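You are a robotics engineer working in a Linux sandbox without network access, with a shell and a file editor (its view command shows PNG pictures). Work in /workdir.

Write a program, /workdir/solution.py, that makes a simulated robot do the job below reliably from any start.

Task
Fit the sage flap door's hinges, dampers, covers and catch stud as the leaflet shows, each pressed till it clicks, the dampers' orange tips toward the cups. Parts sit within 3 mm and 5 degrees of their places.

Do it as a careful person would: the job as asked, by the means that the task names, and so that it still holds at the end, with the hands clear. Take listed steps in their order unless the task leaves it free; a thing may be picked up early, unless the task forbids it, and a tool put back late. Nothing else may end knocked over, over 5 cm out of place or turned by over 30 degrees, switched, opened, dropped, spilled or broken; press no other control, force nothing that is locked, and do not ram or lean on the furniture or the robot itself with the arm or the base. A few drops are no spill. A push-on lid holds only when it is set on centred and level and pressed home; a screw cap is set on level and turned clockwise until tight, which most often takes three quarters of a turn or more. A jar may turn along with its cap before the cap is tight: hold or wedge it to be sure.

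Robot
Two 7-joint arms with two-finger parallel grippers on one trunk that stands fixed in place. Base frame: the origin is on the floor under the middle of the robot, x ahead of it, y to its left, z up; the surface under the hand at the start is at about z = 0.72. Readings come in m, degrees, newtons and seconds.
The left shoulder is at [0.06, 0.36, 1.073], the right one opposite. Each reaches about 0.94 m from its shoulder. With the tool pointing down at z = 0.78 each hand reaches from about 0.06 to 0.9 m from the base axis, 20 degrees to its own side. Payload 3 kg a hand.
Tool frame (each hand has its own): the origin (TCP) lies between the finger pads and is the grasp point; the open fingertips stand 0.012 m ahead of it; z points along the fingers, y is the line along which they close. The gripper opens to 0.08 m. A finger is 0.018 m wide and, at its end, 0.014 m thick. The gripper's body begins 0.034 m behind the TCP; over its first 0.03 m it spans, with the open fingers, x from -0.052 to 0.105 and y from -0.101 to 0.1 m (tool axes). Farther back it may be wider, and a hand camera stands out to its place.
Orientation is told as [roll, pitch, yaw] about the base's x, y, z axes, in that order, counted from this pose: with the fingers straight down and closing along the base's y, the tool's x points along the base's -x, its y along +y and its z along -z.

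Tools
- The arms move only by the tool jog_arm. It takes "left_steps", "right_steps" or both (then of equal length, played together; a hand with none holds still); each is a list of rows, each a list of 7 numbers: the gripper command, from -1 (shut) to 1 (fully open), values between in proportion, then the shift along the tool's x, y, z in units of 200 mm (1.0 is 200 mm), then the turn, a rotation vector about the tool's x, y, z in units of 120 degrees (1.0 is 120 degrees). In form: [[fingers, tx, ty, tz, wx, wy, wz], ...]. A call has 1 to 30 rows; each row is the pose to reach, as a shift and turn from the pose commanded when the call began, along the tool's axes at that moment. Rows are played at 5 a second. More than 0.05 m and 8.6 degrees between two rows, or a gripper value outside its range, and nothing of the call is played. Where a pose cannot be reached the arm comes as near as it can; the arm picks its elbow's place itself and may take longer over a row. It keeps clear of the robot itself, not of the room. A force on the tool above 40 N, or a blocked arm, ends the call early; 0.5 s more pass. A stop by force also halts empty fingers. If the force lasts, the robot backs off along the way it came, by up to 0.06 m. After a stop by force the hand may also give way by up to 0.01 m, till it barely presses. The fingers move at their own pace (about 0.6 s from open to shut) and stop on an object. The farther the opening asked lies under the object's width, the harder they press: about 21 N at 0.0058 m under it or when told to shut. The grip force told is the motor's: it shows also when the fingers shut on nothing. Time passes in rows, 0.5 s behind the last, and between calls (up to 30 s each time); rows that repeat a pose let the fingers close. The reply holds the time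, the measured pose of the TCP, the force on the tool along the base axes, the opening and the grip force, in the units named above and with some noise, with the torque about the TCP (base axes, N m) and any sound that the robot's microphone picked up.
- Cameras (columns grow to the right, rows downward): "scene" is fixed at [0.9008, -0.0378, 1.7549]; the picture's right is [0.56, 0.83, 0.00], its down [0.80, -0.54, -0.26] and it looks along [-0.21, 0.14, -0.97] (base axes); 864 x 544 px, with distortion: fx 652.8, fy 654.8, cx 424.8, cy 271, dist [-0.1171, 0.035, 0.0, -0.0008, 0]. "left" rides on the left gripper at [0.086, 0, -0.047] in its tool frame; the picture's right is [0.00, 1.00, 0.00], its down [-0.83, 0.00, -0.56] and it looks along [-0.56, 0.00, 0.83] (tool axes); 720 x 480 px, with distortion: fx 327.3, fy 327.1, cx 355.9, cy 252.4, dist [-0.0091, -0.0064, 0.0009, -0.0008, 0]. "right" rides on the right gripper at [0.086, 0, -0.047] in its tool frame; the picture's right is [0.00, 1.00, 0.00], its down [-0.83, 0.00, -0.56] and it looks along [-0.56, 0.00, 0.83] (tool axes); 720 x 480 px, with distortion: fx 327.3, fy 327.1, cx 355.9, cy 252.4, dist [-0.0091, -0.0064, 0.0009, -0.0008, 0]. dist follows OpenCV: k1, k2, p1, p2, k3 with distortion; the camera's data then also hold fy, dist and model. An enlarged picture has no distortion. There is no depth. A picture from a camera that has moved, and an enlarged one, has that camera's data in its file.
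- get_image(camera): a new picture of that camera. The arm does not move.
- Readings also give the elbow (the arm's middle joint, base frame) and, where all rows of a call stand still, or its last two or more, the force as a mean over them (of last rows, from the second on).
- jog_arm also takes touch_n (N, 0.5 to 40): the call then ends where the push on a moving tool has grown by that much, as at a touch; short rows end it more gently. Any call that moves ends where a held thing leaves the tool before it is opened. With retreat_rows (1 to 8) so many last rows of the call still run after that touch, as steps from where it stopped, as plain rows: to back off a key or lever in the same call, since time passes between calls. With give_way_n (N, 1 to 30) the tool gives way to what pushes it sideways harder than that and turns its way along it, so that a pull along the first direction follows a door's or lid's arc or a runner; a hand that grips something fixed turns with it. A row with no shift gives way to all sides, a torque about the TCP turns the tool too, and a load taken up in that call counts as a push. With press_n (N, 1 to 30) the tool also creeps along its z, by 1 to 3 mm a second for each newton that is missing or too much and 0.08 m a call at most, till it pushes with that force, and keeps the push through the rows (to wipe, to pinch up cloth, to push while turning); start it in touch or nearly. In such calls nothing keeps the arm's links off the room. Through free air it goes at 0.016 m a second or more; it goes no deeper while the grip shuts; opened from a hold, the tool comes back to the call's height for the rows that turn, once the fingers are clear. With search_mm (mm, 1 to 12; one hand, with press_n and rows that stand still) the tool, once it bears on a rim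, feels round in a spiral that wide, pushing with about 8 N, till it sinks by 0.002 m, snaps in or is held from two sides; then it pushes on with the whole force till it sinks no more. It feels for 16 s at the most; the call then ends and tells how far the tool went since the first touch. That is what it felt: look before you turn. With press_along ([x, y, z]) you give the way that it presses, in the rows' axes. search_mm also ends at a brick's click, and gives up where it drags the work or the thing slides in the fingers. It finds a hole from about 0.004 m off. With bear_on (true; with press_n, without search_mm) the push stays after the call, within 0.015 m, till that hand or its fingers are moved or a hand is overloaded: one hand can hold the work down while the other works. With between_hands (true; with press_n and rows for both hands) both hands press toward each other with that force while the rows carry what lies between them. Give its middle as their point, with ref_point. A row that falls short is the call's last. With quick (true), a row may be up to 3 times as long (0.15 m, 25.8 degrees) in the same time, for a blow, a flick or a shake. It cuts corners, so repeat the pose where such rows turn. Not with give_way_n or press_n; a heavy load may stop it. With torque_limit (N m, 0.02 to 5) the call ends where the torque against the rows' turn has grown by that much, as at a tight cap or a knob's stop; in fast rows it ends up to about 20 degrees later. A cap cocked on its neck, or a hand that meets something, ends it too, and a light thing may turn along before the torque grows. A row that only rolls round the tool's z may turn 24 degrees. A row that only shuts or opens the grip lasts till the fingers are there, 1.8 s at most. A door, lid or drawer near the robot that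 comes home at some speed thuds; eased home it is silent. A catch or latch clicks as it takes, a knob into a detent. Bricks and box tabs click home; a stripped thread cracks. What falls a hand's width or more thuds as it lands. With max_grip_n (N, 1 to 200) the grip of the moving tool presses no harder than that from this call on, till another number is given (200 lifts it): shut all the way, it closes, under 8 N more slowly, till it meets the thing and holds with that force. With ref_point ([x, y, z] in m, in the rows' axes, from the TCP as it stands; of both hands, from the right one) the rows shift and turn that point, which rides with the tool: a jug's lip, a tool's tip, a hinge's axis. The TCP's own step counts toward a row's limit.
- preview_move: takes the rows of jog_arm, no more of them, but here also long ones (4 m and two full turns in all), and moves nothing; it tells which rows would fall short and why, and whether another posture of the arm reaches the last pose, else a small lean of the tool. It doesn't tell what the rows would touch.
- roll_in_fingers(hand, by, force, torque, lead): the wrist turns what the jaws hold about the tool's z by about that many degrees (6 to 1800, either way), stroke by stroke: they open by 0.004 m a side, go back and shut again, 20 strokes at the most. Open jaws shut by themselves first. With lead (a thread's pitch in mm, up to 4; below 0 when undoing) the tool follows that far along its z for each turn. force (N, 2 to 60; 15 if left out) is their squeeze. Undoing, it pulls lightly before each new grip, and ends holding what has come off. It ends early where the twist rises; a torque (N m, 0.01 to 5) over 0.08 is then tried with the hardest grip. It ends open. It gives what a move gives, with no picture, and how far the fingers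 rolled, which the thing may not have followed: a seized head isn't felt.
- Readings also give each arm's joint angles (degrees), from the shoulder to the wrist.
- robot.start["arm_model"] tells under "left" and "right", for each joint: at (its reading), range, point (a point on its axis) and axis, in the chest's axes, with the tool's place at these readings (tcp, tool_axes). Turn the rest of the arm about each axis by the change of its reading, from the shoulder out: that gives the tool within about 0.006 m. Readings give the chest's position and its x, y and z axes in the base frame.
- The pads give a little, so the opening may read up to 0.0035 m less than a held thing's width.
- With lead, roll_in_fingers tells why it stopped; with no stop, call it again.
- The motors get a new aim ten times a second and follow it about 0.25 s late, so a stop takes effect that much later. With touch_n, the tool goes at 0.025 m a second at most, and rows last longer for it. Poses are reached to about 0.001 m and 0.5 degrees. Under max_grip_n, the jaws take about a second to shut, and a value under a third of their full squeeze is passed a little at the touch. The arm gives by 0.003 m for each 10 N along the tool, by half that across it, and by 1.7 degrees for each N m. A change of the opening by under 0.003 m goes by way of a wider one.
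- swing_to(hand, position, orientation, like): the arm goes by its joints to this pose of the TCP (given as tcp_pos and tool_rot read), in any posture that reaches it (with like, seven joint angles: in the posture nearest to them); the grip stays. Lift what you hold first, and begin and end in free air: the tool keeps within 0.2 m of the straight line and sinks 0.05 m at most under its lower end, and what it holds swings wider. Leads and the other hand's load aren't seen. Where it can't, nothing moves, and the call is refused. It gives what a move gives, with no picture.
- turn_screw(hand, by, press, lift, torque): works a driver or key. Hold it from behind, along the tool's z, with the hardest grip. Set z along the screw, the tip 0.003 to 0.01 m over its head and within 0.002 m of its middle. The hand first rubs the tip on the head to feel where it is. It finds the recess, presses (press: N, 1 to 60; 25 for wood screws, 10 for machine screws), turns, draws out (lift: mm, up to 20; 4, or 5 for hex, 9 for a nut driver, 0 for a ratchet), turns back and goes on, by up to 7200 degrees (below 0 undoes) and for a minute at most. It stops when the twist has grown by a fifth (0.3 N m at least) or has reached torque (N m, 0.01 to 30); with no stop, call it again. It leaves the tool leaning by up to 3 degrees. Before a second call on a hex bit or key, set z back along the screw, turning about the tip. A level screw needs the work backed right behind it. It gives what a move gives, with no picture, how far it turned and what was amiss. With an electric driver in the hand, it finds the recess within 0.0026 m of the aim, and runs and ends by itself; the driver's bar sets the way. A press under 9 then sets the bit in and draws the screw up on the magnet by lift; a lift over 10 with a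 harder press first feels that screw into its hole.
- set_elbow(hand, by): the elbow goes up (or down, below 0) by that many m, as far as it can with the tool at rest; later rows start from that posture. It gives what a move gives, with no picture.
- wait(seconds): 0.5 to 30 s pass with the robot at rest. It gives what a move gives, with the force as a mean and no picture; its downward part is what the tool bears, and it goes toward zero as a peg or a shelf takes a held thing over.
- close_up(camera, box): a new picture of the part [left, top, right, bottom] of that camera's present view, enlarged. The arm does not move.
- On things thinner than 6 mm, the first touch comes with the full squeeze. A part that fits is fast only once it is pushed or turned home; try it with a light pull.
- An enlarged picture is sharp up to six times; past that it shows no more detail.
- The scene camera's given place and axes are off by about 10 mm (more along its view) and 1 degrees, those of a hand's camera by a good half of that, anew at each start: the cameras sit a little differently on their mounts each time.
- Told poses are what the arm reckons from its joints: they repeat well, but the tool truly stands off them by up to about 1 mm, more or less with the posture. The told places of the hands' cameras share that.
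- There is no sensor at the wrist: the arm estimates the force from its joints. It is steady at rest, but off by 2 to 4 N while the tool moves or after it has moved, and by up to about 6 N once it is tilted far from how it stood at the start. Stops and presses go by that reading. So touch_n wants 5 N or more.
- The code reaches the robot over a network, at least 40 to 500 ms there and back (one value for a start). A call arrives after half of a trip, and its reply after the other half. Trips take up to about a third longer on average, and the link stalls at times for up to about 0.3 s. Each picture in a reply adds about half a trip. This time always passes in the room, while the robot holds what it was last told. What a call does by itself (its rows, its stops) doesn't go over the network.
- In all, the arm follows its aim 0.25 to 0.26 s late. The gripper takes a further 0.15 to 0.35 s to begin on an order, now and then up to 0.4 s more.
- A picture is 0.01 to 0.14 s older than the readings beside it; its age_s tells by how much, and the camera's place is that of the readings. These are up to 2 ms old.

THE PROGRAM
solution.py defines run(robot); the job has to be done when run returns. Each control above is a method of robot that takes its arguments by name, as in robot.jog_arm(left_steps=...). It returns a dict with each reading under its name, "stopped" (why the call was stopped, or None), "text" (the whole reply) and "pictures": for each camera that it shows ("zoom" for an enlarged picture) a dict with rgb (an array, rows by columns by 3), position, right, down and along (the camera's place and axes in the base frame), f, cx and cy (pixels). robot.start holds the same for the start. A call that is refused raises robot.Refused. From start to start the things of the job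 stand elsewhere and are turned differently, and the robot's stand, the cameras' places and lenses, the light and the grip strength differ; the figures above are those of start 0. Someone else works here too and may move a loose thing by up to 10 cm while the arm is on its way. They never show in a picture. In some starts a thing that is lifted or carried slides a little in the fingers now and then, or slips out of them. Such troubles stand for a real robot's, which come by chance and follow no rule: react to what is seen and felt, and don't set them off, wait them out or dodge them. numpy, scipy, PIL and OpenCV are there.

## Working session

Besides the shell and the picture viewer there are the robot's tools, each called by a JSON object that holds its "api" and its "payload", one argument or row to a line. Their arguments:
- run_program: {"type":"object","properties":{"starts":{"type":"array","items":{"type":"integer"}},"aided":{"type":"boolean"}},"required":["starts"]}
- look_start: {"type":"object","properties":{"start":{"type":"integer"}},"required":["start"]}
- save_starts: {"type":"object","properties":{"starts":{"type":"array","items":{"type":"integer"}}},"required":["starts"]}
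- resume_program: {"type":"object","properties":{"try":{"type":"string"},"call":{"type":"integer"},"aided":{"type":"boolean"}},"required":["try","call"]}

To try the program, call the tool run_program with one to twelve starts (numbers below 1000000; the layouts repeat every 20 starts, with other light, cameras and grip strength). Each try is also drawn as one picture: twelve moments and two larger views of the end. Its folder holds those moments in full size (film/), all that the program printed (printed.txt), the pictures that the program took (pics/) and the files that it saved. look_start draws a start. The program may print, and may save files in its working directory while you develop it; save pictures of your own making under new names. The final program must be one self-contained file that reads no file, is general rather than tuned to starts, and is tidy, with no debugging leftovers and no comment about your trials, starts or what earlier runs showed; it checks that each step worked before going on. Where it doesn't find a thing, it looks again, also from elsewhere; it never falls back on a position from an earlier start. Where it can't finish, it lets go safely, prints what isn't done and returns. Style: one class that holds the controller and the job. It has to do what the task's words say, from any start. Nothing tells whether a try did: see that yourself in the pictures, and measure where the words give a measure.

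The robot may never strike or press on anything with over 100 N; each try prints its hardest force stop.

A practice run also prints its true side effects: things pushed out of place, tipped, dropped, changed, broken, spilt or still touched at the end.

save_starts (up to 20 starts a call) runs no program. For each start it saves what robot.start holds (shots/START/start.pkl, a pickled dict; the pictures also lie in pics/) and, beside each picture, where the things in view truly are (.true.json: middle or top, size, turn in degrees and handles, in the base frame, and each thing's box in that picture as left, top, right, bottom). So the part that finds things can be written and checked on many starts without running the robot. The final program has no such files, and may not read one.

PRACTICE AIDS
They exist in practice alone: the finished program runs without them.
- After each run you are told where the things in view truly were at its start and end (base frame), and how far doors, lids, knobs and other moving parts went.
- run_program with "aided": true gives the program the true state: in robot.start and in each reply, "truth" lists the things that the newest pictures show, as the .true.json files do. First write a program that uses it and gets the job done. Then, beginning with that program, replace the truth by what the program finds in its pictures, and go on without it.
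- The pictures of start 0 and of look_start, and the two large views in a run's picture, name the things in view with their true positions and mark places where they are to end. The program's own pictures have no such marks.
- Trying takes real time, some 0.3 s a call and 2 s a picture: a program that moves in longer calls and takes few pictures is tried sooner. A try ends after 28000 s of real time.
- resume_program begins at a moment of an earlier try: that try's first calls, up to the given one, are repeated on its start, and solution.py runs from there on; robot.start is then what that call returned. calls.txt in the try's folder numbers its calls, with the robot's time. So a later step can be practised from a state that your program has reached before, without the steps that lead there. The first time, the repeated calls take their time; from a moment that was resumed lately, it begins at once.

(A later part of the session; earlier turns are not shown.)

```bash
cd /workdir && cat src/d_arm.py src/e_plan.py
```

```text
# ---------------------------------------------------------------- the arms and their grasps

HANDS = ("left", "right")
OTHER = {"left": "right", "right": "left"}
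SHOULDERS = {"left": np.array([0.06, 0.36, 1.073]), "right": np.array([0.06, -0.36, 1.073])}
SIDE = {"left": 1, "right": -1}
HAND_EYE = (0.086, 0, -0.047)
EASY_JOINTS = [10, 0, 0, 135, 0, 47, 15]
DOWN = np.diag([-1.0, 1.0, -1.0, 1.0])


def tool_pose(position, yaw, lean=0.0):
    """Fingers down; a lean above 0 lifts the camera's side."""
    return pose(position, 0, lean, yaw) @ DOWN


def wrist_turn(hand, degrees):
    """The tool's turn against the arm's direction, counted the way that the wrist can make it."""
    return SIDE[hand] * ((SIDE[hand] * degrees + 225) % 360 - 225)


def strain(hand, tools):
    """The cost of reaching tool poses: near 0 where it is easy, infinite where it can't be done."""
    arm = tools[..., :3, 3] - 0.207 * tools[..., :3, 2] - SHOULDERS[hand]
    x, y, z = np.moveaxis(np.einsum("...ij,...i->...j", tools[..., :3, :3], arm), -1, 0)
    stretch = np.hypot(np.hypot(x, y) - 0.088, z)
    turn = np.abs(SIDE[hand] * wrist_turn(hand, np.degrees(np.arctan2(-y, -x))) + 45)
    across = norm(tools[..., :2, 3] - SHOULDERS[hand][:2] * [1, -1], axis=-1)
    cost = (stretch / 2 + np.maximum(stretch - 0.66, 0) / 0.04 + np.maximum(turn - 130, 0) / 40
            + np.maximum(0.42 - across, 0) / 0.1)
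    possible = (stretch < 0.703) & (stretch > 0.24) & (turn < 152) & (across > 0.34)
    return np.where(possible, cost, np.inf)


def meeting_pose(tools):
    """The pose in the air at which a part is handed over, given both hands' poses on it."""
    left_on_top = tools["left"][2, 2] < 0
    poses = np.array([pose((0.47, 0, 1.0), pitch=turn) @ pose(roll=-90 if left_on_top else 90)
                      for turn in range(0, 360, 15)])
    costs = [strain(hand, poses @ tools[hand]) + (poses @ tools[hand])[:, 2, 0] / -10
             for hand in HANDS]
    return poses[np.sum(costs, axis=0).argmin()]


def straight(start, end, step):
    """Poses along the straight way, a step (m) apart at the most."""
    distance, angle = gap(start, end)
    count = int(max(distance / step, angle / 7)) + 1
    return [between(start, end, (k + 1) / count) for k in range(count)]


def swing(hand, start, end, step):
    """Poses along a way round the shoulder on which the wrist stays within its range."""
    def polar(tool):
        x, y, z = tool[:3, 3] - SHOULDERS[hand]
        bearing = np.degrees(np.arctan2(y, x))
        local = pose(yaw=-bearing) @ tool @ DOWN
        lean = unit(np.cross(UP, local[:3, 2])) * np.radians(tilt_of(local))
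        turn = wrist_turn(hand, yaw_of(twist(np.r_[0, 0, 0, -lean]) @ local))
        return np.r_[bearing, np.hypot(x, y), z, turn, lean]

    def tool_at(bearing, radius, z, turn, *lean):
        return (pose(SHOULDERS[hand], yaw=bearing) @ twist([radius, 0, z, *lean])
                @ pose(yaw=turn) @ DOWN)

    ends = polar(start), polar(end)
    ends[1][0] = ends[0][0] + (ends[1][0] - ends[0][0] + 180) % 360 - 180
    fine = [tool_at(*values) for values in np.linspace(*ends, 9)]
    rows = 8 * max(max(np.divide(gap(a, b), (step, step * 175))) for a, b in zip(fine, fine[1:]))
    return [tool_at(*values) for values in np.linspace(*ends, int(rows) + 2)[1:]]


def finger_shape(opening):
    """Both fingers, in the tool's frame."""
    shape, inner = new_shape(), opening / MM / 2
    for side in (-1, 1):
        add_box(shape, (-9.5, 9.5), (side * (inner - 0.6), side * (inner + 15)), (-10, 12.5), edges=False)
        add_box(shape, (-11, 11), (side * inner, side * (inner + 27)), (-34, -8), edges=False)
    return shape


@functools.cache
def hand_points(opening):
    """Points on the underside of the fingers and the gripper's body, in the tool's frame."""
    def lattice(x, y, z, spacing):
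        return list(itertools.product(*(np.linspace(a, b, int(np.ceil((b - a) / spacing)) + 1)
                                        for a, b in (x, y, z))))

    finger = (lattice((-9, 9), (0, 14), (12, 12), 3.5) + lattice((-9, 9), (0, 15), (0, 0), 4)
              + lattice((-10, 10), (0, 20), (-10, -10), 4) + lattice((-11, 11), (0, 27), (-22, -22), 5))
    finger = np.array(finger) * MM + [0, opening / 2, 0]
    body = lattice((-52, 105), (-101, 101), (-34, -34), 7) + lattice((-52, 105), (-101, 101), (-64, -64), 40)
    return np.vstack([finger, finger * [1, -1, 1], np.array(body) * MM])


def new_hold(tool, opening, cost, **more):
    """A place of the tool on a thing, in the thing's frame, with the opening on the way there."""
    return SimpleNamespace(tool=tool, opening=opening, cost=cost,
                           points=apply(tool, hand_points(opening)), **more)


def grasps_of(spots, spins, width, fits=True):
    """Grasps from above; spots hold y and z (mm) of the TCP and a cost. Only those with fits
    leave the part free to be pressed in."""
    return [new_hold(tool_pose(np.array([0, y, z + abs(lean) / 7]) * MM, spin, lean),
                     (width + slack) * MM, cost + abs(lean) / 40 + 0.7 * (slack < 12),
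                     width=width * MM, fits=fits)
            for (y, z, cost), spin, lean, slack
            in itertools.product(spots, spins, (0, 10, -10, 20, -20), (12, 6))]


def grasps_round(centres, spins, width, leans=range(50, 311, 10), depths=(0, 4, 8, 11)):
    """Grasps for a part that doesn't lie the right way up; the TCP stays depth (mm) short of
    a centre, the first of which is the best."""
    return [new_hold(tool_pose(np.multiply(centre, MM), spin, lean) @ pose(-depth * MM * UP),
                     (width + 12) * MM, depth / 8 + (centre != centres[0]), width=width * MM,
                     fits=False)
            for centre, spin, lean, depth in itertools.product(centres, spins, leans, depths)]


def grasps_askew(centre, spins, width):
    """Grasps for a part that leans to one side; the fingers roll it straight as they shut."""
    return [new_hold(pose(np.multiply(centre, MM), pitch=roll) @ tool_pose(0.006 * UP, spin, lean),
                     (width + 14) * MM, 3 + abs(lean) / 40, width=width * MM, fits=False)
            for roll, spin, lean in itertools.product((-25, 25), spins, (0, 15, -15))]


SIDEWISE, ENDWISE = (90, -90), (0, 180)
GRASPS = {
    "hinge": (grasps_of([(16, 21, 0), (16, 25, 0.6)], SIDEWISE, 17.8)
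              + grasps_of([(28, 23, 0.8), (50, 24, 1.2), (14, 27.5, 2), (28, 27.5, 2), (62, 27.5, 3)],
                          SIDEWISE, 17.8, fits=False)
              + grasps_askew((0, 20, 17), SIDEWISE, 17.8)
              + grasps_round([(0, 0, -6)], ENDWISE, 34.6, range(60, 301, 10), depths=(4, 8))),
    "damper": (grasps_of([(0, 10, 0), (0, 15, 0.6)], SIDEWISE, 24.3)
               + grasps_of([(-6, 13, 1.5)], ENDWISE, 39.1, fits=False)
               + grasps_round([(0, 0, 5), (0, -7, 3), (0, 7, 3)], SIDEWISE, 24.3)
               + grasps_round([(0, -6, 8)], ENDWISE, 39.1, depths=(0, 4, 7, 10))),
    "cover": (grasps_of([(0, 5, 0), (0, 8.5, 0.6)], SIDEWISE, 24.3)
              + grasps_of([(0, 8.5, 1.5)], ENDWISE, 33, fits=False)
              + grasps_round([(0, 0, -2), (0, -10, -3), (0, 10, -3)], SIDEWISE, 24.3)
              + grasps_round([(0, 0, 1), (-9, 0, -3), (9, 0, -3)], ENDWISE, 33, depths=(0, 4, 7))),
    "stud": (grasps_of([(0, 14.5, 0)], SAME["stud"], 18)
             + grasps_round([(0, 0, 5.5)], SIDEWISE, 18, [*range(40, 131, 10), *range(230, 321, 10)])
             + grasps_round([(0, 0, -13)], SAME["stud"], 7.6, leans=[180], depths=[0]))}

# Places from which a hand's camera looks at a part: nine leans for each of 24 turns.
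VIEWPOINTS = [new_hold(pose((0, 0, 0), roll, pitch, yaw) @ tool_pose(0.1 * UP, 0), 0.06,
                       (abs(roll) + abs(pitch)) / 30)
              for yaw in range(0, 360, 15) for roll in (0, 18, -18) for pitch in (0, 18, -18)]

# To slide the door, one hand pinches the wall behind a cup hole and the other forks a corner.
PINCHES = [new_hold(tool_pose((cup + [0, 18.25, 4]) * MM, spin, lean), 0.014, lean / 20, closed=0)
           for cup in CUPS for spin in (0, 180) for lean in (0, 10)]
FORKS = [new_hold(tool_pose(np.array([x * 173.6, y * 83.6, abs(lean) / 7 - 1]) * MM,
                            x * y * 45 + spin, lean), 0.048, abs(lean) / 20, closed=0.038)
         for x in (-1, 1) for y in (-1, 1) for spin in (0, 180) for lean in (0, 15, -15)]


# ---------------------------------------------------------------- planning
# A world holds the poses of door, rack and leaflet, the rims of the bench and of the clutter on
# it, the loose parts, the sites that are done, the door's planned slide, the sightings that a close
# look refuted and the tool poses at which something failed.

CELL, MAP_CORNER, MAP_SIZE = 1.5 * MM, np.array([0.0, -0.9]), (900, 1200)


def fixtures(world):
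    return [(shape, at) for shape, at in ((RACK, world.rack), (LEAFLET, world.leaflet))
            if at is not None]


def door_with(door, sites):
    return [(DOOR, door)] + [(SHAPES[site.kind], door @ site.seat) for site in sites]


def loose_things(parts, *but):
    return [(SHAPES[part.kind], part.at) for part in parts if id(part) not in map(id, but)]


def open_sites(world, kind=None):
    return [site for site in SITES if kind in (None, site.kind)
            and not any(site is done for done in world.done)]


def on_door(world, part):
    x, y, z = apply(inverse(world.door), corners(SHAPES[part.kind], part.at).mean(0))
    return abs(x) < 0.18 and abs(y) < 0.09 and z > 0


def relief_of(world, things):
    """Maps of the height of the fixtures and these things, with wide and narrow margins."""
    heights = np.full(MAP_SIZE, BENCH_Z, np.float32)
    for rim in world.clutter:
        cv2.fillConvexPoly(heights, np.int32((rim - MAP_CORNER) / CELL)[:, ::-1].copy(),
                           BENCH_Z + min(0.09, 2.5 * rectangle(rim)[2]))
    for shape, at in fixtures(world) + things:
        for piece, (normals, offsets) in zip(shape.corners, shape.solids):
            points, normals = apply(at, piece), normals @ at[:3, :3].T
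            cells = np.clip(np.int32(np.rint((points[:, :2] - MAP_CORNER) / CELL)), 0,
                            np.subtract(MAP_SIZE, 1))
            low, high = cells.min(0), cells.max(0) + 1
            mask = cv2.fillConvexPoly(np.zeros(high - low, np.uint8),
                                      cv2.convexHull((cells - low)[:, ::-1].copy()), 1)
            rows, columns = np.nonzero(mask) + low[:, None]
            places = np.c_[rows, columns] * CELL + MAP_CORNER
            top = np.full(len(places), points[:, 2].max())
            for normal, offset in zip(normals, offsets + normals @ at[:3, 3]):
                if normal[2] > 0.5:
                    top = np.minimum(top, (offset - places @ normal[:2]) / normal[2])
            heights[rows, columns] = np.maximum(heights[rows, columns], top)
    wide, narrow = (cv2.dilate(heights, cv2.getStructuringElement(cv2.MORPH_ELLIPSE, (size, size)))
                    for size in (9, 3))
    return SimpleNamespace(wide=wide, narrow=narrow, failures=world.failures)


def present_relief(world, *but):
    return relief_of(world, door_with(world.door, world.done) + loose_things(world.loose, *but))


def headroom(heights, points):
    """How far each set of points could sink before one of them touches."""
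    cells = np.int32((points[..., :2] - MAP_CORNER) / CELL + 0.5)
    under = heights.take(cells[..., 0] * MAP_SIZE[1] + cells[..., 1], mode="clip")
    return (points[..., 2] - under).min(-1)


def hold_costs(relief, holds, at):
    """For each hand and each hold on a thing at that pose, the cost of coming down to it:
    infinite where it is out of reach or something is hit."""
    tools = at @ np.array([hold.tool for hold in holds])
    lean = np.degrees(np.arccos(np.clip(-tools[:, 2, 2], -1, 1)))
    costs = np.array([strain(hand, tools) for hand in HANDS]) + np.maximum(lean - 20, 0) / 10
    costs[:, lean > 43] = np.inf
    viable = np.flatnonzero(costs.min(0) < np.inf)
    if len(viable):
        points = apply(at, np.array([holds[index].points for index in viable]))
        wide, narrow = (headroom(heights, points) > MM for heights in (relief.wide, relief.narrow))
        costs[:, viable] += np.where(narrow, 1.2 * ~wide, np.inf)
    for hand, tool in relief.failures:
        close = norm(tools[:, :2, 3] - tool[:2, 3], axis=1) < 0.02
        alike = (tools[:, :3, :3] * tool[:3, :3]).sum((1, 2))
        costs[HANDS.index(hand)] += close * ((alike > 2.5) + 2 * (alike > 2.985))
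    return costs


def taking_costs(relief, kind, at):
    """For each hand and each grasp, the cost of taking a part; it is high under an overhang."""
    roofed = headroom(relief.wide, rim_points(corners(SHAPES[kind], at), DOOR_Z + 0.015)) < 0
    return hold_costs(relief, GRASPS[kind], at) + 5 * roofed + [g.cost for g in GRASPS[kind]]


def taking_now(world, part, *but):
    return taking_costs(present_relief(world, part, *but), part.kind, part.at)


def only(costs, kind, test):
    """The costs of those grasps alone that pass the test."""
    return np.where([test(grasp) for grasp in GRASPS[kind]], costs, np.inf)


def viewing_move(world, part):
    """The hand and its two poses, about a quarter turn apart, that show a part best."""
    points = corners(SHAPES[part.kind], part.at)
    place = pose([*middle_of(part.kind, part.at)[:2], BENCH_Z + 0.017])
    tools = place @ np.array([hold.tool for hold in VIEWPOINTS])
    costs = hold_costs(present_relief(world), VIEWPOINTS, place) + [h.cost for h in VIEWPOINTS]
    for shape, at in boards_of(world):
        costs += [4 * hides(shape, apply(inverse(at), points), apply(tool, HAND_EYE)).mean()
                  for tool in inverse(at) @ tools]
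    tools, costs = tools.reshape(24, 9, 4, 4), costs.reshape(2, 24, 9)
    return min((SimpleNamespace(cost=own[k].min() + own[k - steps].min() + abs(steps - 6) / 3,
                                hand=hand, tools=[tools[i, own[i].argmin()] for i in (k, k - steps)])
                for hand, own in zip(HANDS, costs) for k in range(24) for steps in range(3, 9)),
               key=lambda move: move.cost)


def best_move(relief, kind, taking, at, targets):
    """The cheapest way to bring a part to one of the targets, given the costs of taking it."""
    usable = np.flatnonzero(taking.min(0) < np.inf)
    if not len(usable):
        return SimpleNamespace(cost=np.inf)
    grasps = [GRASPS[kind][index] for index in usable]
    costs = np.array([taking[:, usable] + hold_costs(relief, grasps, target)
                      + gap(at, target)[1] / 500 for target in targets])
    target, hand, grasp = np.unravel_index(costs.argmin(), costs.shape)
    return SimpleNamespace(cost=costs.min(), hand=HANDS[hand], grasp=grasps[grasp],
                           target=targets[target], index=(hand, usable[grasp]))


def fitting_move(relief, kind, taking, at, seat):
    return best_move(relief, kind, only(taking, kind, lambda grasp: grasp.fits), at,
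                     [seat @ pose(yaw=turn) for turn in SAME[kind]])


def from_below(grasp):
    return grasp.tool[2, 2] > 0.99


def lifting_move(world, part, taking):
    """The cheapest way to take a part that lies on its back."""
    return best_move(present_relief(world, part), part.kind, only(taking, part.kind, from_below),
                     part.at, [part.at])


def taking_over(kind, giver, held):
    """The costs of taking a part from above, crosswise to the fingers of the hand that holds it."""
    costs = np.array([[np.inf if hand == giver else grasp.cost for grasp in GRASPS[kind]]
                      for hand in HANDS])
    return only(costs, kind, lambda grasp: grasp.tool[2, 2] < -0.99
                and abs(grasp.tool[:3, 1] @ held.tool[:3, 1]) < 0.1)


def dragging_move(world, part):
    """The cheapest way to drag a hemmed-in part by its top to where it can be taken."""
    relief, boards = present_relief(world, part), boards_of(world)
    points, place = corners(SHAPES[part.kind], part.at), part.at[:3, 3]
    top = np.r_[place[:2], points[:, 2].max() + 0.012]
    holds = [new_hold(inverse(part.at) @ tool_pose(top + aside, yaw), 0.004, 100 * norm(aside))
             for aside in disc(0.006, 0.006) for yaw in range(0, 360, 30)]
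    rim = rim_points(points, points[:, 2].min() + 0.005)
    best = SimpleNamespace(cost=np.inf)
    for shift in disc(0.032, 0.008):
        way = [shifted(part.at, share * shift) for share in (0, 0.7, 1)]
        if (headroom(relief.narrow, np.linspace(rim, rim + shift, 4)[1:]).min() > 0
                and (board_under(boards, points + shift) == board_under(boards, place[None])).all()
                and depth_in(world.bench, place + shift) > min(0.035, depth_in(world.bench, place))):
            costs = (np.max([hold_costs(relief, holds, at) for at in way], axis=0)
                     + [hold.cost for hold in holds] + 30 * norm(shift)
                     + sum(taking_costs(relief, part.kind, at).min() for at in way[1:]))
            hand, hold = np.unravel_index(costs.argmin(), costs.shape)
            if costs.min() < best.cost:
                best = SimpleNamespace(cost=costs.min(), hand=HANDS[hand], hold=holds[hold],
                                       shift=shift)
    return best


def upright(kind):
    return resting(SHAPES[kind], *RESTS[kind][0], 0)


def next_rests(part):
    """The ways to set a part down next, the better first: upright where the wrist can turn it that
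    far, else tipped so that it falls upright or onto its back, from which the other hand can take
    it over; failing that, as it is."""
    shape, tilt = SHAPES[part.kind], tilt_of(part.at)

    def tipped(degrees):
        axis = unit(np.cross(UP, part.at[:3, 2]))
        turn = Rotation.from_rotvec(axis * np.radians(degrees)) * Rotation.from_matrix(part.at[:3, :3])
        return resting(shape, *turn.as_euler("xyz", degrees=True)[:2], MM)

    if tilt < 25:
        return [upright(part.kind)]
    if tilt < (35 if part.kind == "stud" else 60):
        return [upright(part.kind), tipped(0)]
    return [tipped(min(55, 180 - tilt) if part.kind == "stud" or tilt > 110 else -55), tipped(0)]


def spare_spots(world, part, lying, keep_clear):
    """Costs and poses, in the door's frame, of the free spots on the door, the cheapest first."""
    shape, back = SHAPES[part.kind], inverse(world.door)
    things = ([(other, back @ at) for other, at in loose_things(world.loose, part)]
              + door_with(np.eye(4), SITES)[1:])
    taken = KDTree(np.vstack([rim_points(corners(*thing)) for thing in things]))
    top = corners(shape, lying)[:, 2].max() + 4 * MM
    hands = KDTree([point[:2] for point in keep_clear if point[2] < top] + [(1, 1)])
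    steady = tilt_of(lying) < 25
    limits = np.array([0.172, 0.082]) - (0 if steady else 0.015)
    spots = []
    for yaw in range(0, 1 if part.kind == "stud" and steady else 360, 45):
        rim = rim_points(corners(shape, turned(lying, yaw)))
        for shift in itertools.product(np.linspace(-0.15, 0.15, 21), np.linspace(-0.06, 0.06, 9)):
            points = rim + shift
            if (np.abs(points) < limits).all() and hands.query(points)[0].min() > 0.015:
                spot, room = shifted(turned(lying, yaw), [*shift, 0]), taken.query(points)[0].min()
                if room > 0.022:
                    spots.append((4 * gap(world.door @ spot, part.at)[0] + 40 * max(0, 0.04 - room)
                                  + steady * min(yaw, 360 - yaw) / 400, spot))
    return sorted(spots, key=lambda entry: entry[0])


def spare_move(world, part, taking, rests):
    """The cheapest move of a part to a free spot on the door, from which it can be fitted later."""
    slide, kind = world.slide, part.kind
    door = slide.goal if slide else world.door
    keep_clear = np.vstack([hold.points for hold in slide.holds.values()]) if slide else ()
    relief, later = present_relief(world, part), relief_of(world, door_with(door, world.done))
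    best, tried = SimpleNamespace(cost=np.inf), 0
    for lying in rests:
        for cost, spot in spare_spots(world, part, lying, keep_clear):
            move = best_move(relief, kind, taking, part.at, [world.door @ spot])
            move.cost += cost + 10 * near(world.door @ spot, part.at, 0.03, 20)
            if move.cost < best.cost and tilt_of(lying) < 25:
                again = taking_costs(later, kind, door @ spot)
                then = [fitting_move(later, kind, again, door @ spot, door @ site.seat).cost
                        for site in open_sites(world, kind)]
                move.cost += min(then) / 2 + np.minimum(then, 10).mean() / 2
            best = min(best, move, key=lambda entry: entry.cost)
            tried += best.cost < np.inf
            if tried > 150:
                break
        if tried:
            break
    return best


def site_reach(doors, site):
    """The tool's poses for fitting a site and each hand's costs for them, for poses of the door."""
    grasps = [grasp for grasp in GRASPS[site.kind] if grasp.fits and grasp.cost <= 0.5]
    tools = [doors @ (site.seat @ grasp.tool) for grasp in grasps]
    return tools, np.array([[grasp.cost + strain(hand, tool) for grasp, tool in zip(grasps, tools)]
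                            for hand in HANDS])


def site_strain(doors, sites):
    """The cost of reaching the hardest of the sites, for each pose of the door."""
    return np.max([site_reach(doors, site)[1].min((0, 1)) for site in sites], axis=0)


def door_room(doors, points):
    """How far the nearest of the points lies outside the door's rim, for each pose of the door."""
    room = np.inf
    for some in np.array_split(points, len(points) // 20 + 1):
        local = (some - doors[..., None, :2, 3]) @ doors[..., :2, :2]
        room = np.minimum(room, (np.abs(local) - (0.18, 0.09)).max(-1).min(-1))
    return room


def rim_points(points, *height):
    """Points along the rim of these as seen from above; in space if a height is given."""
    rim = [np.r_[corner, height] for corner in cv2.convexHull(np.float32(points[:, :2]))[:, 0]]
    return np.vstack([np.linspace(a, b, int(norm(b - a) / 0.01) + 2)
                      for a, b in zip(rim, np.roll(rim, -1, 0))])


def door_way(start, goal):
    farthest = norm(corners(DOOR, goal) - corners(DOOR, start), axis=1).max()
    return np.array([between(start, goal, share) for share in np.linspace(0, 1, int(farthest / 0.012) + 3)])


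def door_holds(relief, way):
    """The cheapest pair of holds, one for each hand, that can slide the door along the way."""
    holds = PINCHES + FORKS
    costs = np.max([hold_costs(relief, holds, door) for door in way[[0, len(way) // 2, -1]]], axis=0)
    pairs = []
    for (i, left), (k, right) in itertools.product(enumerate(holds), repeat=2):
        cost = costs[0, i] + costs[1, k] + left.cost + right.cost
        apart = way[0, :3, :3] @ (left.tool - right.tool)[:3, 3]
        if cost < np.inf and left.closed != right.closed and apart[1] > 0 and norm(apart) > 0.28:
            pairs.append((cost, dict(left=left, right=right)))
    return min(pairs, key=lambda pair: pair[0])[1] if pairs else None


def door_move(world):
    """The cheapest slide of the door that brings all open sites within reach, or None."""
    steps = np.arange(-0.16, 0.161, 0.008)
    doors = np.repeat([turned(world.door, turn) for turn in range(-28, 29, 4)], len(steps) ** 2, 0)
    doors[:, :2, 3] += np.tile(list(itertools.product(steps, steps)), (len(doors) // len(steps) ** 2, 1))
    fixed = np.vstack([rim_points(rim) for rim in
                       [corners(*thing) for thing in fixtures(world)] + world.clutter])
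    margin = min(0.008, door_room(world.door, fixed) - MM)
    doors = doors[door_room(doors, fixed) > 0.008]
    costs = site_strain(pose((0.006, 0, 0)) @ doors, open_sites(world))
    doors, costs = doors[costs < 1.7], costs[costs < 1.7]
    rim = corners(DOOR, np.eye(4))[4:8]
    costs += 10 * norm(np.einsum("nij,kj->nki", (doors - world.door)[:, :3], np.c_[rim, [1] * 4]),
                                 axis=2).mean(1)
    for part in world.loose:
        if not on_door(world, part):
            close = door_room(doors, corners(SHAPES[part.kind], part.at)[:, :2]) < 0.025
            costs += close * (0.4 if part.kind in ("damper", "cover") else 0.8)
    relief = relief_of(world, door_with(world.door, world.done)[1:])
    for index in np.argsort(costs)[:600]:
        goal = doors[index]
        borne = [depth_in(world.bench, point)
                 for point in apply(goal, [(0, 0, 0), STUD_HOLE * MM, *np.multiply(CUPS, MM)])]
        way = door_way(world.door, goal)
        if borne[0] > 0.07 and min(borne) > 0.025 and door_room(way, fixed).min() > margin:
            holds = door_holds(relief, way)
            if holds:
                return SimpleNamespace(goal=goal, way=way, holds=holds)
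    return None


def in_the_way(world, part):
    """Whether a loose part hinders the door's slide, or would be hard to take when its turn comes."""
    slide, at = world.slide, part.at
    door = slide.goal if slide else world.door
    if slide:
        alone = relief_of(world, loose_things([part])).wide
        alone[alone == relief_of(world, []).wide] = 0
        riding = on_door(world, part)
        if any(headroom(alone, apply(pose_, hold.points)) < MM
               for hold in slide.holds.values() for pose_ in slide.way[:1 if riding else None]):
            return True
        if riding:
            at = door @ inverse(world.door) @ at
        else:
            room = door_room(slide.way, rim_points(corners(SHAPES[part.kind], at)))
            if room.min() < min(0.008, room[0] - MM):
                return True
    last = max(index for index, site in enumerate(SITES) if site.kind == part.kind)
    bare, later = (taking_costs(relief_of(world, door_with(door, sites)), part.kind, at).min()
                   for sites in (world.done, SITES[:last + 1]))
    seats = KDTree(np.vstack([rim_points(corners(*thing))
                              for thing in door_with(door, open_sites(world))[1:]]))
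    on_seat = on_door(world, part) and seats.query(rim_points(corners(SHAPES[part.kind], at)))[0].min() < 0.012
    return on_seat or later == np.inf or later > bare + 2.5
```

```bash
cd /workdir && cat src/f_job.py
```

```text
# ---------------------------------------------------------------- the controller and the job

CAMERAS = ("scene", *HANDS)
BACK = pose(-0.06 * UP)


def require(condition, trouble):
    if not condition:
        raise RuntimeError(trouble)


class DoorFitter:
    """Drives the robot through the job. A step that goes wrong raises RuntimeError; the work then
    goes on from a new survey of the bench."""

    def __init__(self, robot):
        self.robot, self.readings = robot, robot.start
        self.troubles = (RuntimeError, ValueError, IndexError, cv2.error, robot.Refused)
        self.lenses = robot.start["pictures"]
        self.mounts = {name: inverse(self.carrier(name)) @ camera_of(self.lenses[name])
                       for name in CAMERAS}
        self.corrections = {name: np.eye(4) for name in CAMERAS}
        self.openings = {hand: 0.08 for hand in HANDS}
        self.sounds = collections.Counter()
        self.load, self.aim = None, ("left", self.tool("left"))
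        self.world = SimpleNamespace(door=None, rack=None, leaflet=None, bench=None, clutter=[],
                                     loose=[], earlier=[], done=[], slide=None, refuted=[],
                                     failures=[])

    # ------------------------------------------------------------ moving

    def tool(self, hand):
        return pose(self.readings[f"{hand}_tcp_pos"], *self.readings[f"{hand}_tool_rot"]) @ DOWN

    def width(self, hand):
        return self.readings[f"{hand}_width"]

    def push(self, hand):
        """The upward force on a hand."""
        return self.readings.get(f"{hand}_mean force", self.readings[f"{hand}_contact_force"])[2]

    def play(self, ways, **options):
        """One call that leads the hands through their poses; tells whether it ran to its end."""
        steps = {}
        for hand, way in ways.items():
            changes = [untwist(inverse(self.tool(hand)) @ tool) for tool in way]
            steps[f"{hand}_steps"] = [[float(value) for value in (
                self.openings[hand] / 0.04 - 1, *change[:3] / 0.2, *np.degrees(change[3:]) / 120)]
                for change in changes]
        self.readings = self.robot.jog_arm(**steps, **options)
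        heard = [line for line in self.readings["text"].splitlines() if line.startswith("heard")]
        self.sounds.update(sound for line in heard for sound in ("snap", "pop") if sound in line)
        if self.load and self.width(self.load.hand) < self.load.grasp.width - 0.005:
            kind, self.load = self.load.part.kind, None
            raise RuntimeError(f"the {kind} slipped out of the fingers")
        return not self.readings["stopped"]

    def follow(self, hand, way):
        """Leads a hand along a way through free air; tells whether the arm could keep to it."""
        for leg in np.array_split(way + way[-1:], len(way) // 16 + 1):
            require(self.play({hand: leg}), f"a move was stopped: {self.readings['stopped']}")
            if not near(self.tool(hand), leg[-1], 0.008, 1.5):
                self.play({hand: straight(self.tool(hand), leg[-1], 0.02)[:16]})
            if not near(self.tool(hand), leg[-1], 0.008, 1.5):
                return False
        return True

    def move(self, hand, goal, step=0.02):
        require(self.follow(hand, straight(self.tool(hand), goal, step)), "a move fell short")

    def unwind(self, hand, goal):
        """Swings an arm, high in the air, into an easy posture."""
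        angles = Rotation.from_matrix((goal @ DOWN)[:3, :3]).as_euler("xyz", degrees=True)
        self.readings = self.robot.swing_to(hand=hand, position=goal[:3, 3].tolist(),
                                            orientation=angles.tolist(), like=EASY_JOINTS)

    def rise(self, hand, by):
        self.move(hand, shifted(self.tool(hand), by * UP), 0.012)

    def feel_down(self, hand, goal, force):
        """Comes down till it touches; gives the height that is left."""
        self.play({hand: straight(self.tool(hand), goal, 0.004)[:30]}, touch_n=force)
        return self.tool(hand)[2, 3] - goal[2, 3]

    def set_fingers(self, hand, opening):
        self.openings[hand] = opening
        self.play({hand: [self.tool(hand)] * 3})

    def travel(self, hand, goal):
        """Goes to the goal over all that is known to stand on the way."""
        start, points = self.tool(hand), hand_points(self.width(hand))
        level = min(0.95, max(start[2, 3], goal[2, 3]))
        if self.world.bench is not None:
            if self.load and self.load.hand == hand:
                points = np.vstack([points, corners(self.load.shape, self.load.held)])
            heights = present_relief(self.world).wide
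            level = max([level] + [tool[2, 3] + 0.012 - headroom(heights, apply(tool, points))
                                   for tool in swing(hand, start, goal, 0.008)])
        self.aim = hand, goal
        ends = [raised(start, level), raised(goal, level)]
        way_up = straight(start, ends[0], 0.02) if level > start[2, 3] + 0.003 else None
        way_down = straight(ends[1], goal, 0.02) if level > goal[2, 3] + MM else None
        if not all(self.follow(hand, way)
                   for way in (way_up, swing(hand, *ends, 0.04), way_down) if way):
            self.follow(hand, straight(self.tool(hand), raised(self.tool(hand), 0.97), 0.02))
            require(self.tool(hand)[2, 3] > 0.9, "the arm can't rise")
            self.unwind(hand, raised(goal, 0.97))
            self.move(hand, goal)

    def park(self, *hands):
        """Takes hands aside, out of each other's way and out of the scene camera's view."""
        for hand in hands:
            aside = tool_pose((0.25, 0.72 * SIDE[hand], 1.05), 45 * SIDE[hand])
            if not near(self.tool(hand), aside, 0.02, 5):
                self.travel(hand, aside)
                with contextlib.suppress(self.robot.Refused):
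                    self.unwind(hand, aside)

    def hover(self, hand, tool, height):
        """Brings one empty hand over a tool pose, with its fingers out of its camera's way."""
        self.park(OTHER[hand])
        self.openings[hand] = 0.06
        with contextlib.suppress(self.robot.Refused):
            self.readings = self.robot.set_elbow(hand=hand, by=0.2)
        self.travel(hand, shifted(tool, height * UP))

    def stand_back(self, camera):
        """Gives a camera a free view of the bench from high above."""
        if camera in HANDS:
            self.hover(camera, tool_pose((0.5, 0.15 * SIDE[camera], 1.2), 180, 25), 0)
        else:
            self.park(*HANDS)

    # ------------------------------------------------------------ looking

    def carrier(self, camera):
        return self.tool(camera) if camera in HANDS else np.eye(4)

    def view_of(self, camera, picture):
        cover = [(finger_shape(self.width(camera)), self.tool(camera))] if camera in HANDS else []
        return new_view(picture["rgb"], picture["f"], (picture["cx"], picture["cy"]),
                        self.carrier(camera) @ self.mounts[camera] @ self.corrections[camera], cover)

    def zoom(self, camera, box):
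        reply = self.robot.close_up(camera=camera, box=[int(value) for value in box])
        return self.view_of(camera, reply["pictures"]["zoom"])

    def look(self, camera, points=None, margin=0.0):
        """An enlarged view of these points and a margin (m) round them, else the whole view."""
        whole = self.view_of(camera, self.lenses[camera])
        part = whole if points is None else crop(whole, points, margin)
        corner = np.rint(whole.centre - part.centre)
        return self.zoom(camera, [*corner, *(corner + part.size)])

    def plans(self, camera):
        """A coarse and a fine plan view of the bench round the door, joined from enlarged views."""
        self.stand_back(camera)
        height, width = self.lenses[camera]["rgb"].shape[:2]
        tile = [width / 3, (0.72 if camera in HANDS else 1) * height / 3]
        views = [self.zoom(camera, np.multiply([i, k, i + 1, k + 1], tile * 2))
                 for i in range(3) for k in range(3)]
        middle = np.r_[self.world.door[:2, 3], BENCH_Z]
        return [plan_view(views, middle, 0.56, grain) for grain in (1.4 * MM, 0.7 * MM)]

    def calibrate_hand(self, hand, door):
        """Finds how a hand's camera sits, from views of the door; gives the door's pose."""
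        out = (door[:3, 3] - SHOULDERS[hand])[:2]
        spot = [*(SHOULDERS[hand][:2] + unit(out) * min(norm(out), 0.68)), DOOR_Z]
        bearing, views, seen = np.degrees(np.arctan2(out[1], out[0])), [], []
        for turn, lean in ((85, 0), (0, -12), (-90, 10), (-175, 12)):
            self.hover(hand, tool_pose(spot, bearing + SIDE[hand] * turn, lean), 0.15)
            view = self.look(hand)
            mark, at = find_door_near(view, door)
            if mark > 0.4:
                views.append(view)
                seen.append(at)
        require(len(views) >= 3, f"the {hand} hand's camera doesn't find the door")
        self.corrections[hand], door = calibrated(views, seen, door, DOOR)
        require(sum(agreement(view, DOOR, door, MM) > 0.35 for view in views) >= 3,
                f"the {hand} hand's views of the door don't agree")
        return door

    def calibrate(self):
        """Finds the door and, with its help, how each camera sits."""
        self.corrections = {name: np.eye(4) for name in CAMERAS}
        for camera in CAMERAS:
            self.stand_back(camera)
            view = self.look(camera)
            door = find_door(view, [])
            if door is not None:
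                break
        require(door is not None, "the door isn't found")
        door = laid_flat(view, door)
        left = self.calibrate_hand("left", door)
        self.stand_back("scene")
        view = self.look("scene", corners(DOOR, left), 0.07)
        seen = find_door(view, [])
        right = self.calibrate_hand("right", door)
        require(near(left, right, 0.008, 2), "the door has moved")
        self.world.door = between(left, right, 0.5)
        if seen is not None:
            self.corrections["scene"] = (inverse(view.pose) @ self.world.door @ inverse(seen)
                                         @ view.pose)

    def survey(self):
        """Finds the door and all that lies round it. What one look doesn't show is sought more
        thoroughly, and then with the other cameras."""
        world, door = self.world, None
        world.earlier, world.loose, world.clutter, world.slide = world.loose, [], [], None
        for number, camera in enumerate(("scene", *CAMERAS)):
            coarse, fine = self.plans(camera)
            if door is None:
                door = find_door(fine, world.done)
                if door is None:
                    continue
                world.door = laid_flat(fine, door)
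            tint = door_tint(fine, world.door)
            find_fixtures(coarse, colours(coarse, tint), world)
            for part in sightings(fine, colours(fine, tint), world, thorough=number > 0):
                unmoved = [other for other in world.earlier
                           if not other.approached and apart(part, other) < 0.005]
                if unmoved:
                    world.loose += unmoved[:1]
                else:
                    self.study(part)
            if len(world.loose) == len(open_sites(world)):
                break
        require(door is not None, "the door isn't found")

    def study(self, part):
        """Looks from two sides at what seems to be a part, and adds it to the world if it is."""
        world, views = self.world, []
        move = viewing_move(world, part)
        if move.cost < np.inf:
            for tool in move.tools:
                self.hover(move.hand, tool, 0)
                views.append(self.look(move.hand, corners(SHAPES[part.kind], part.at), 0.035))
            mark, at = find_closely(views, world, part)
            found = SimpleNamespace(kind=part.kind, at=at, approached=False, set_aside=False)
            if mark > 0.5 and all(apart(found, other) > 0.01 for other in world.loose):
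                world.loose.append(found)
                world.clutter = [rim for rim in world.clutter
                                 if depth_in(rim, middle_of(part.kind, at)) < -0.01]
                return True
        world.refuted.append(part)
        return False

    def find_again(self, part):
        """Finds a part that has just been tipped or pushed."""
        self.world.loose = [other for other in self.world.loose if other is not part]
        if not self.study(part):
            self.survey()

    def sight_door(self, view, spot):
        """Measures the door round a spot, given in its frame, in a close view."""
        mark, at = locate(view, merged(door_with(inverse(spot), self.world.done)),
                          [self.world.door @ spot], disc(0.009, 1.5 * MM),
                          firmness((3, 3, 0.7), (0.4, 0.4, 0.7)))
        require(mark > 0.35, "the door isn't where it was")
        self.world.door = at @ inverse(spot)

    def sight_part(self, hand, part):
        """Measures a loose part under a hand."""
        world, shape, part.approached = self.world, SHAPES[part.kind], True
        view = self.look(hand, corners(shape, part.at), 0.02)
        view.cover += fixtures(world) + door_with(world.door, world.done)
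        mark, at = locate(view, shape, [turned(part.at, turn) for turn in (0, -6, 6)],
                          disc(0.012, 1.5 * MM), firmness((3, 3, 1.5), (2, 2, 4)))
        require(mark > 0.42, f"the {part.kind} isn't where it was seen")
        part.at = unspun(part.kind, at)

    def sight_load(self, more=np.zeros((0, 3))):
        """Measures how the held part sits in the fingers, in a view that shows more points too."""
        load, tool = self.load, self.tool(self.load.hand)
        view = self.look(load.hand, np.vstack([corners(load.shape, tool @ load.held), more]), 0.012)
        starts = [tool @ pose(pitch=slip) @ load.held for slip in (0, -6, 6, -12, 12, -18, 18)]
        mark, at = locate(view, load.shape, starts, disc(0.009, 1.5 * MM, *tool[:3, [0, 2]].T),
                          firmness((3, 1.2, 3), (1.5, 5, 1.5), tool))
        require(mark > 0.35, f"the {load.part.kind} isn't seen in the fingers")
        load.held = inverse(tool) @ at
        view.cover.append((load.shape, at))
        return view

    def sits_home(self, hand, site):
        """Whether the part at a site under a hand sits in its place."""
        world, shape, seat = self.world, SHAPES[site.kind], self.world.door @ site.seat
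        view = self.look(hand, corners(shape, seat), 0.015)
        view.cover += door_with(world.door, [other for other in world.done if other is not site])
        mark, at = best_fit([view], shape, [seat, shifted(seat, 4 * MM * UP)],
                            firmness((2, 2, 2), (2, 2, 2)))
        return mark > 0.3 and near(seat, at, 0.003, 5)

    # ------------------------------------------------------------ handling parts

    def approach(self, part, plan):
        """Brings a hand over a part and measures it. Gives the move that plan makes of the costs
        of taking it, or None if the closer look rules that out."""
        move = plan(taking_now(self.world, part))
        require(move.cost < np.inf, f"there is no way to move the {part.kind}")
        for _ in range(4):
            hand = move.hand
            self.hover(hand, part.at @ move.grasp.tool, 0.05)
            self.sight_part(hand, part)
            taking = taking_now(self.world, part)
            taking[move.index] -= 0.6
            move = plan(taking)
            if move.cost == np.inf:
                return None
            over = shifted(part.at @ move.grasp.tool, 0.05 * UP)
            if move.hand == hand and near(self.tool(hand), over, 0.025, 25):
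                return move
        raise RuntimeError(f"no grasp of the {part.kind} holds up")

    def grip(self, part, move, at):
        """Shuts the fingers on a part that is at that pose."""
        self.set_fingers(move.hand, 0)
        require(-0.0035 < self.width(move.hand) - move.grasp.width < 0.002,
                f"the {part.kind} isn't gripped")
        self.load = SimpleNamespace(hand=move.hand, part=part, shape=SHAPES[part.kind],
                                    grasp=move.grasp, held=inverse(self.tool(move.hand)) @ at)

    def take(self, part, move):
        hand, tool = move.hand, part.at @ move.grasp.tool
        self.openings[hand] = move.grasp.opening
        self.move(hand, shifted(tool, 0.035 * UP))
        require(self.feel_down(hand, tool, 8) < 0.003,
                f"the fingers met something at the {part.kind}")
        self.grip(part, move, part.at)
        self.world.loose = [other for other in self.world.loose if other is not part]
        self.rise(hand, 0.025)

    def let_go(self):
        load, self.load = self.load, None
        self.set_fingers(load.hand, load.grasp.opening)
        self.rise(load.hand, 0.04)

    def hand_room(self, tool):
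        """How far the loaded hand could sink from that pose before it touches anything."""
        return headroom(present_relief(self.world).narrow,
                        apply(tool, hand_points(self.load.grasp.width + 0.006)))

    def put_down(self, at):
        """Sets the held part down at that pose."""
        load = self.load
        self.travel(load.hand, shifted(at @ load.grasp.tool, 0.03 * UP))
        with contextlib.suppress(RuntimeError):
            self.sight_load()
        tool = at @ inverse(load.held)
        tool = shifted(tool, max(0, -self.hand_room(tool)) * UP)
        self.move(load.hand, shifted(tool, 0.015 * UP))
        self.feel_down(load.hand, shifted(tool, -0.002 * UP), 6)
        load.part.at, load.part.set_aside = at, True
        self.world.loose.append(load.part)
        self.let_go()

    def hand_over(self):
        """Passes a part that is held from below to the other hand, which takes it from above.
        Gives that hand's move to a free spot."""
        load = self.load
        move = spare_move(self.world, load.part, taking_over(load.part.kind, load.hand, load.grasp),
                          [upright(load.part.kind)])
        require(move.cost < np.inf, f"there is no free spot for the {load.part.kind}")
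        at = meeting_pose({load.hand: load.grasp.tool, move.hand: move.grasp.tool})
        self.travel(load.hand, at @ inverse(load.held))
        with contextlib.suppress(RuntimeError):
            self.sight_load()
        at = self.tool(load.hand) @ load.held
        self.openings[move.hand] = move.grasp.opening
        self.travel(move.hand, at @ move.grasp.tool @ BACK)
        self.move(move.hand, at @ move.grasp.tool, 0.008)
        self.grip(load.part, move, at)
        load.part.at = move.target
        self.back_off(load.hand)
        self.park(load.hand)
        return move

    def back_off(self, hand):
        """Opens a hand a little and draws it back along its fingers."""
        self.set_fingers(hand, min(0.08, self.width(hand) + 0.01))
        self.move(hand, self.tool(hand) @ BACK, 0.012)

    def set_aside(self, part):
        """Moves a part to a free spot on the door, and rights it as far as one move can."""
        def plan(taking):
            lift = lifting_move(self.world, part, taking)
            if lift.cost < np.inf:
                return lift
            return spare_move(self.world, part, taking, next_rests(part))

        move = self.approach(part, plan)
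        if move:
            self.take(part, move)
            if from_below(move.grasp):
                move = self.hand_over()
            self.put_down(move.target)
            if tilt_of(move.target) > 25:
                self.find_again(part)

    def drag(self, part):
        """Drags a part that the fingers can't get round to where there is room for them."""
        move = dragging_move(self.world, part)
        require(move.cost < np.inf, f"the {part.kind} can't be taken")
        self.hover(move.hand, part.at @ move.hold.tool, 0.05)
        self.sight_part(move.hand, part)
        self.openings[move.hand] = move.hold.opening
        for height in (0.015, 0.003):
            self.move(move.hand, shifted(part.at @ move.hold.tool, height * UP), 0.006)
        tool = self.tool(move.hand)
        way = [tool] * 5 + straight(tool, shifted(tool, move.shift), 0.002)
        self.play({move.hand: way}, press_n=4)
        self.rise(move.hand, 0.03)
        part.at = shifted(part.at, move.shift / 2)
        self.find_again(part)

    def line_up(self, seat):
        """Brings the held part right over its seat (door's frame); gives the tool's pose for when
        it is home."""
        world, load = self.world, self.load
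        home = world.door @ seat @ inverse(load.held)
        for height in (0.035, 0.022, 0.022, 0.022):
            self.travel(load.hand, shifted(home, height * UP))
            self.sight_door(self.sight_load(apply(world.door @ seat, disc(0.032, 0.008))), seat)
            expected, home = home, world.door @ seat @ inverse(load.held)
            require(self.hand_room(home) > -1.5 * MM,
                    f"the {load.part.kind} has shifted too far in the fingers")
            if height < 0.03 and near(expected, home, 2 * MM, 4):
                break
        self.move(load.hand, shifted(home, 0.016 * UP))
        return home

    def press_home(self, home):
        """Presses the held part down till it clicks; tells whether it did. A part that is caught
        on a rim first feels round for its way in."""
        hand, clicks, rest = self.load.hand, self.sounds["snap"], self.push(self.load.hand)
        self.feel_down(hand, shifted(home, -0.002 * UP), 7)
        for force in (10, 16, 24):
            tool = self.tool(hand)
            caught = tool[2, 3] > home[2, 3] + 0.005
            if self.sounds["snap"] > clicks or caught and force > 16:
                break
            search = dict(search_mm=3) if caught and force == 16 else {}
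            self.play({hand: [tool] * 6}, press_n=force, press_along=(-tool[2, :3]).tolist(), **search)
        ease = np.clip((self.push(hand) - rest - 2) * 0.5 * MM, 0, 0.012)
        self.play({hand: [shifted(self.tool(hand), ease * UP)]})
        return self.sounds["snap"] > clicks

    def fit_part(self, part, site):
        world = self.world
        move = self.approach(part, lambda taking: fitting_move(
            present_relief(world, part), part.kind, taking, part.at, world.door @ site.seat))
        if not move:
            return
        self.take(part, move)
        seat = inverse(world.door) @ move.target
        for _ in range(3):
            if self.press_home(self.line_up(seat)):
                break
            self.rise(move.hand, 0.025)
        else:
            raise RuntimeError(f"{site.name} doesn't click")
        self.let_go()
        require(self.sits_home(move.hand, site), f"{site.name} isn't in its place")
        world.done.append(site)

    def slide_door(self):
        """Slides the door with both hands, as planned."""
        world, slide = self.world, self.world.slide
        self.park(*HANDS)
        for hand, hold in slide.holds.items():
            self.openings[hand] = 0.06
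            self.travel(hand, shifted(world.door @ hold.tool, 0.06 * UP))
            spot = pose([*hold.tool[:2, 3], 0])
            self.sight_door(self.look(hand, apply(world.door @ spot, disc(0.06, 0.02))), spot)
            tool = world.door @ hold.tool
            self.openings[hand] = hold.opening
            self.move(hand, shifted(tool, 0.025 * UP))
            require(self.feel_down(hand, tool, 8) < 0.003, "the fingers met something at the door")
            self.set_fingers(hand, hold.closed)
        way = door_way(world.door, slide.goal)[1:31] @ inverse(world.door)
        self.play({hand: way @ self.tool(hand) for hand in HANDS})
        for hand, hold in slide.holds.items():
            self.set_fingers(hand, hold.opening)
        for hand in HANDS:
            self.rise(hand, 0.05)
        world.door = slide.goal
        self.survey()

    def inspect(self):
        """Looks at all the fitted parts, and opens the sites of those that have come off."""
        world = self.world
        for site in world.done[::-1]:
            tools, costs = site_reach(world.door, site)
            hand, grasp = np.unravel_index(costs.argmin(), costs.shape)
            self.hover(HANDS[hand], tools[grasp], 0.045)
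            around = apply(world.door @ site.seat, disc(0.05, 0.01))
            self.sight_door(self.look(HANDS[hand], around), site.seat)
            if not self.sits_home(HANDS[hand], site):
                world.done = [other for other in world.done if other is not site]
        self.sounds["pop"] = 0
        self.survey()

    # ------------------------------------------------------------ the job

    def advance(self):
        """Does the next thing that the job needs."""
        world = self.world
        if not world.slide and site_strain(world.door, open_sites(world)) == np.inf:
            world.slide = door_move(world)
            require(world.slide, "the door can't be brought within reach")
        movable = [part for part in world.loose if taking_now(world, part).min() < np.inf]
        for part in movable:
            if not part.set_aside and in_the_way(world, part):
                return self.set_aside(part)
        if world.slide:
            return self.slide_door()
        kind = open_sites(world)[0].kind
        options = [(fitting_move(present_relief(world, part), kind, taking_now(world, part), part.at,
                                 world.door @ site.seat).cost, part, site)
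                   for part in world.loose if part.kind == kind for site in open_sites(world, kind)]
        require(options, f"no {kind} is found")
        cost, part, site = min(options, key=lambda option: option[0])
        if cost < np.inf:
            return self.fit_part(part, site)
        for other in sorted(movable, key=lambda other: other is not part):
            if taking_now(world, part, other).min() < np.inf:
                require(not other.set_aside, f"the {kind} can't be brought to its place")
                return self.set_aside(other)
        return self.drag(part)

    def recover(self):
        """Gets the empty hands clear and puts back what is held."""
        self.world.failures.append(self.aim)
        for hand in HANDS:
            with contextlib.suppress(*self.troubles):
                if self.tool(hand)[2, 3] < 1.03 and not (self.load and self.load.hand == hand):
                    self.back_off(hand)
        if self.load:
            with contextlib.suppress(*self.troubles):
                self.park(OTHER[self.load.hand])
                self.put_down(self.load.part.at)
        if self.load:
            with contextlib.suppress(*self.troubles):
                self.feel_down(self.load.hand, shifted(self.tool(self.load.hand), -0.11 * UP), 6)
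                self.let_go()

    def work(self):
        for _ in range(14):
            try:
                if self.world.door is None:
                    self.calibrate()
                self.survey()
                for _ in range(30):
                    if self.sounds["pop"]:
                        self.inspect()
                    if open_sites(self.world):
                        self.advance()
            except self.troubles as trouble:
                print(f"Setback: {trouble}.")
                self.recover()
            if not open_sites(self.world):
                break
        with contextlib.suppress(*self.troubles):
            self.park(*HANDS)
        left = ", ".join(site.name for site in open_sites(self.world))
        print(f"Not done: {left}." if left else "All parts are fitted.")


def run(robot):
    DoorFitter(robot).work()
```

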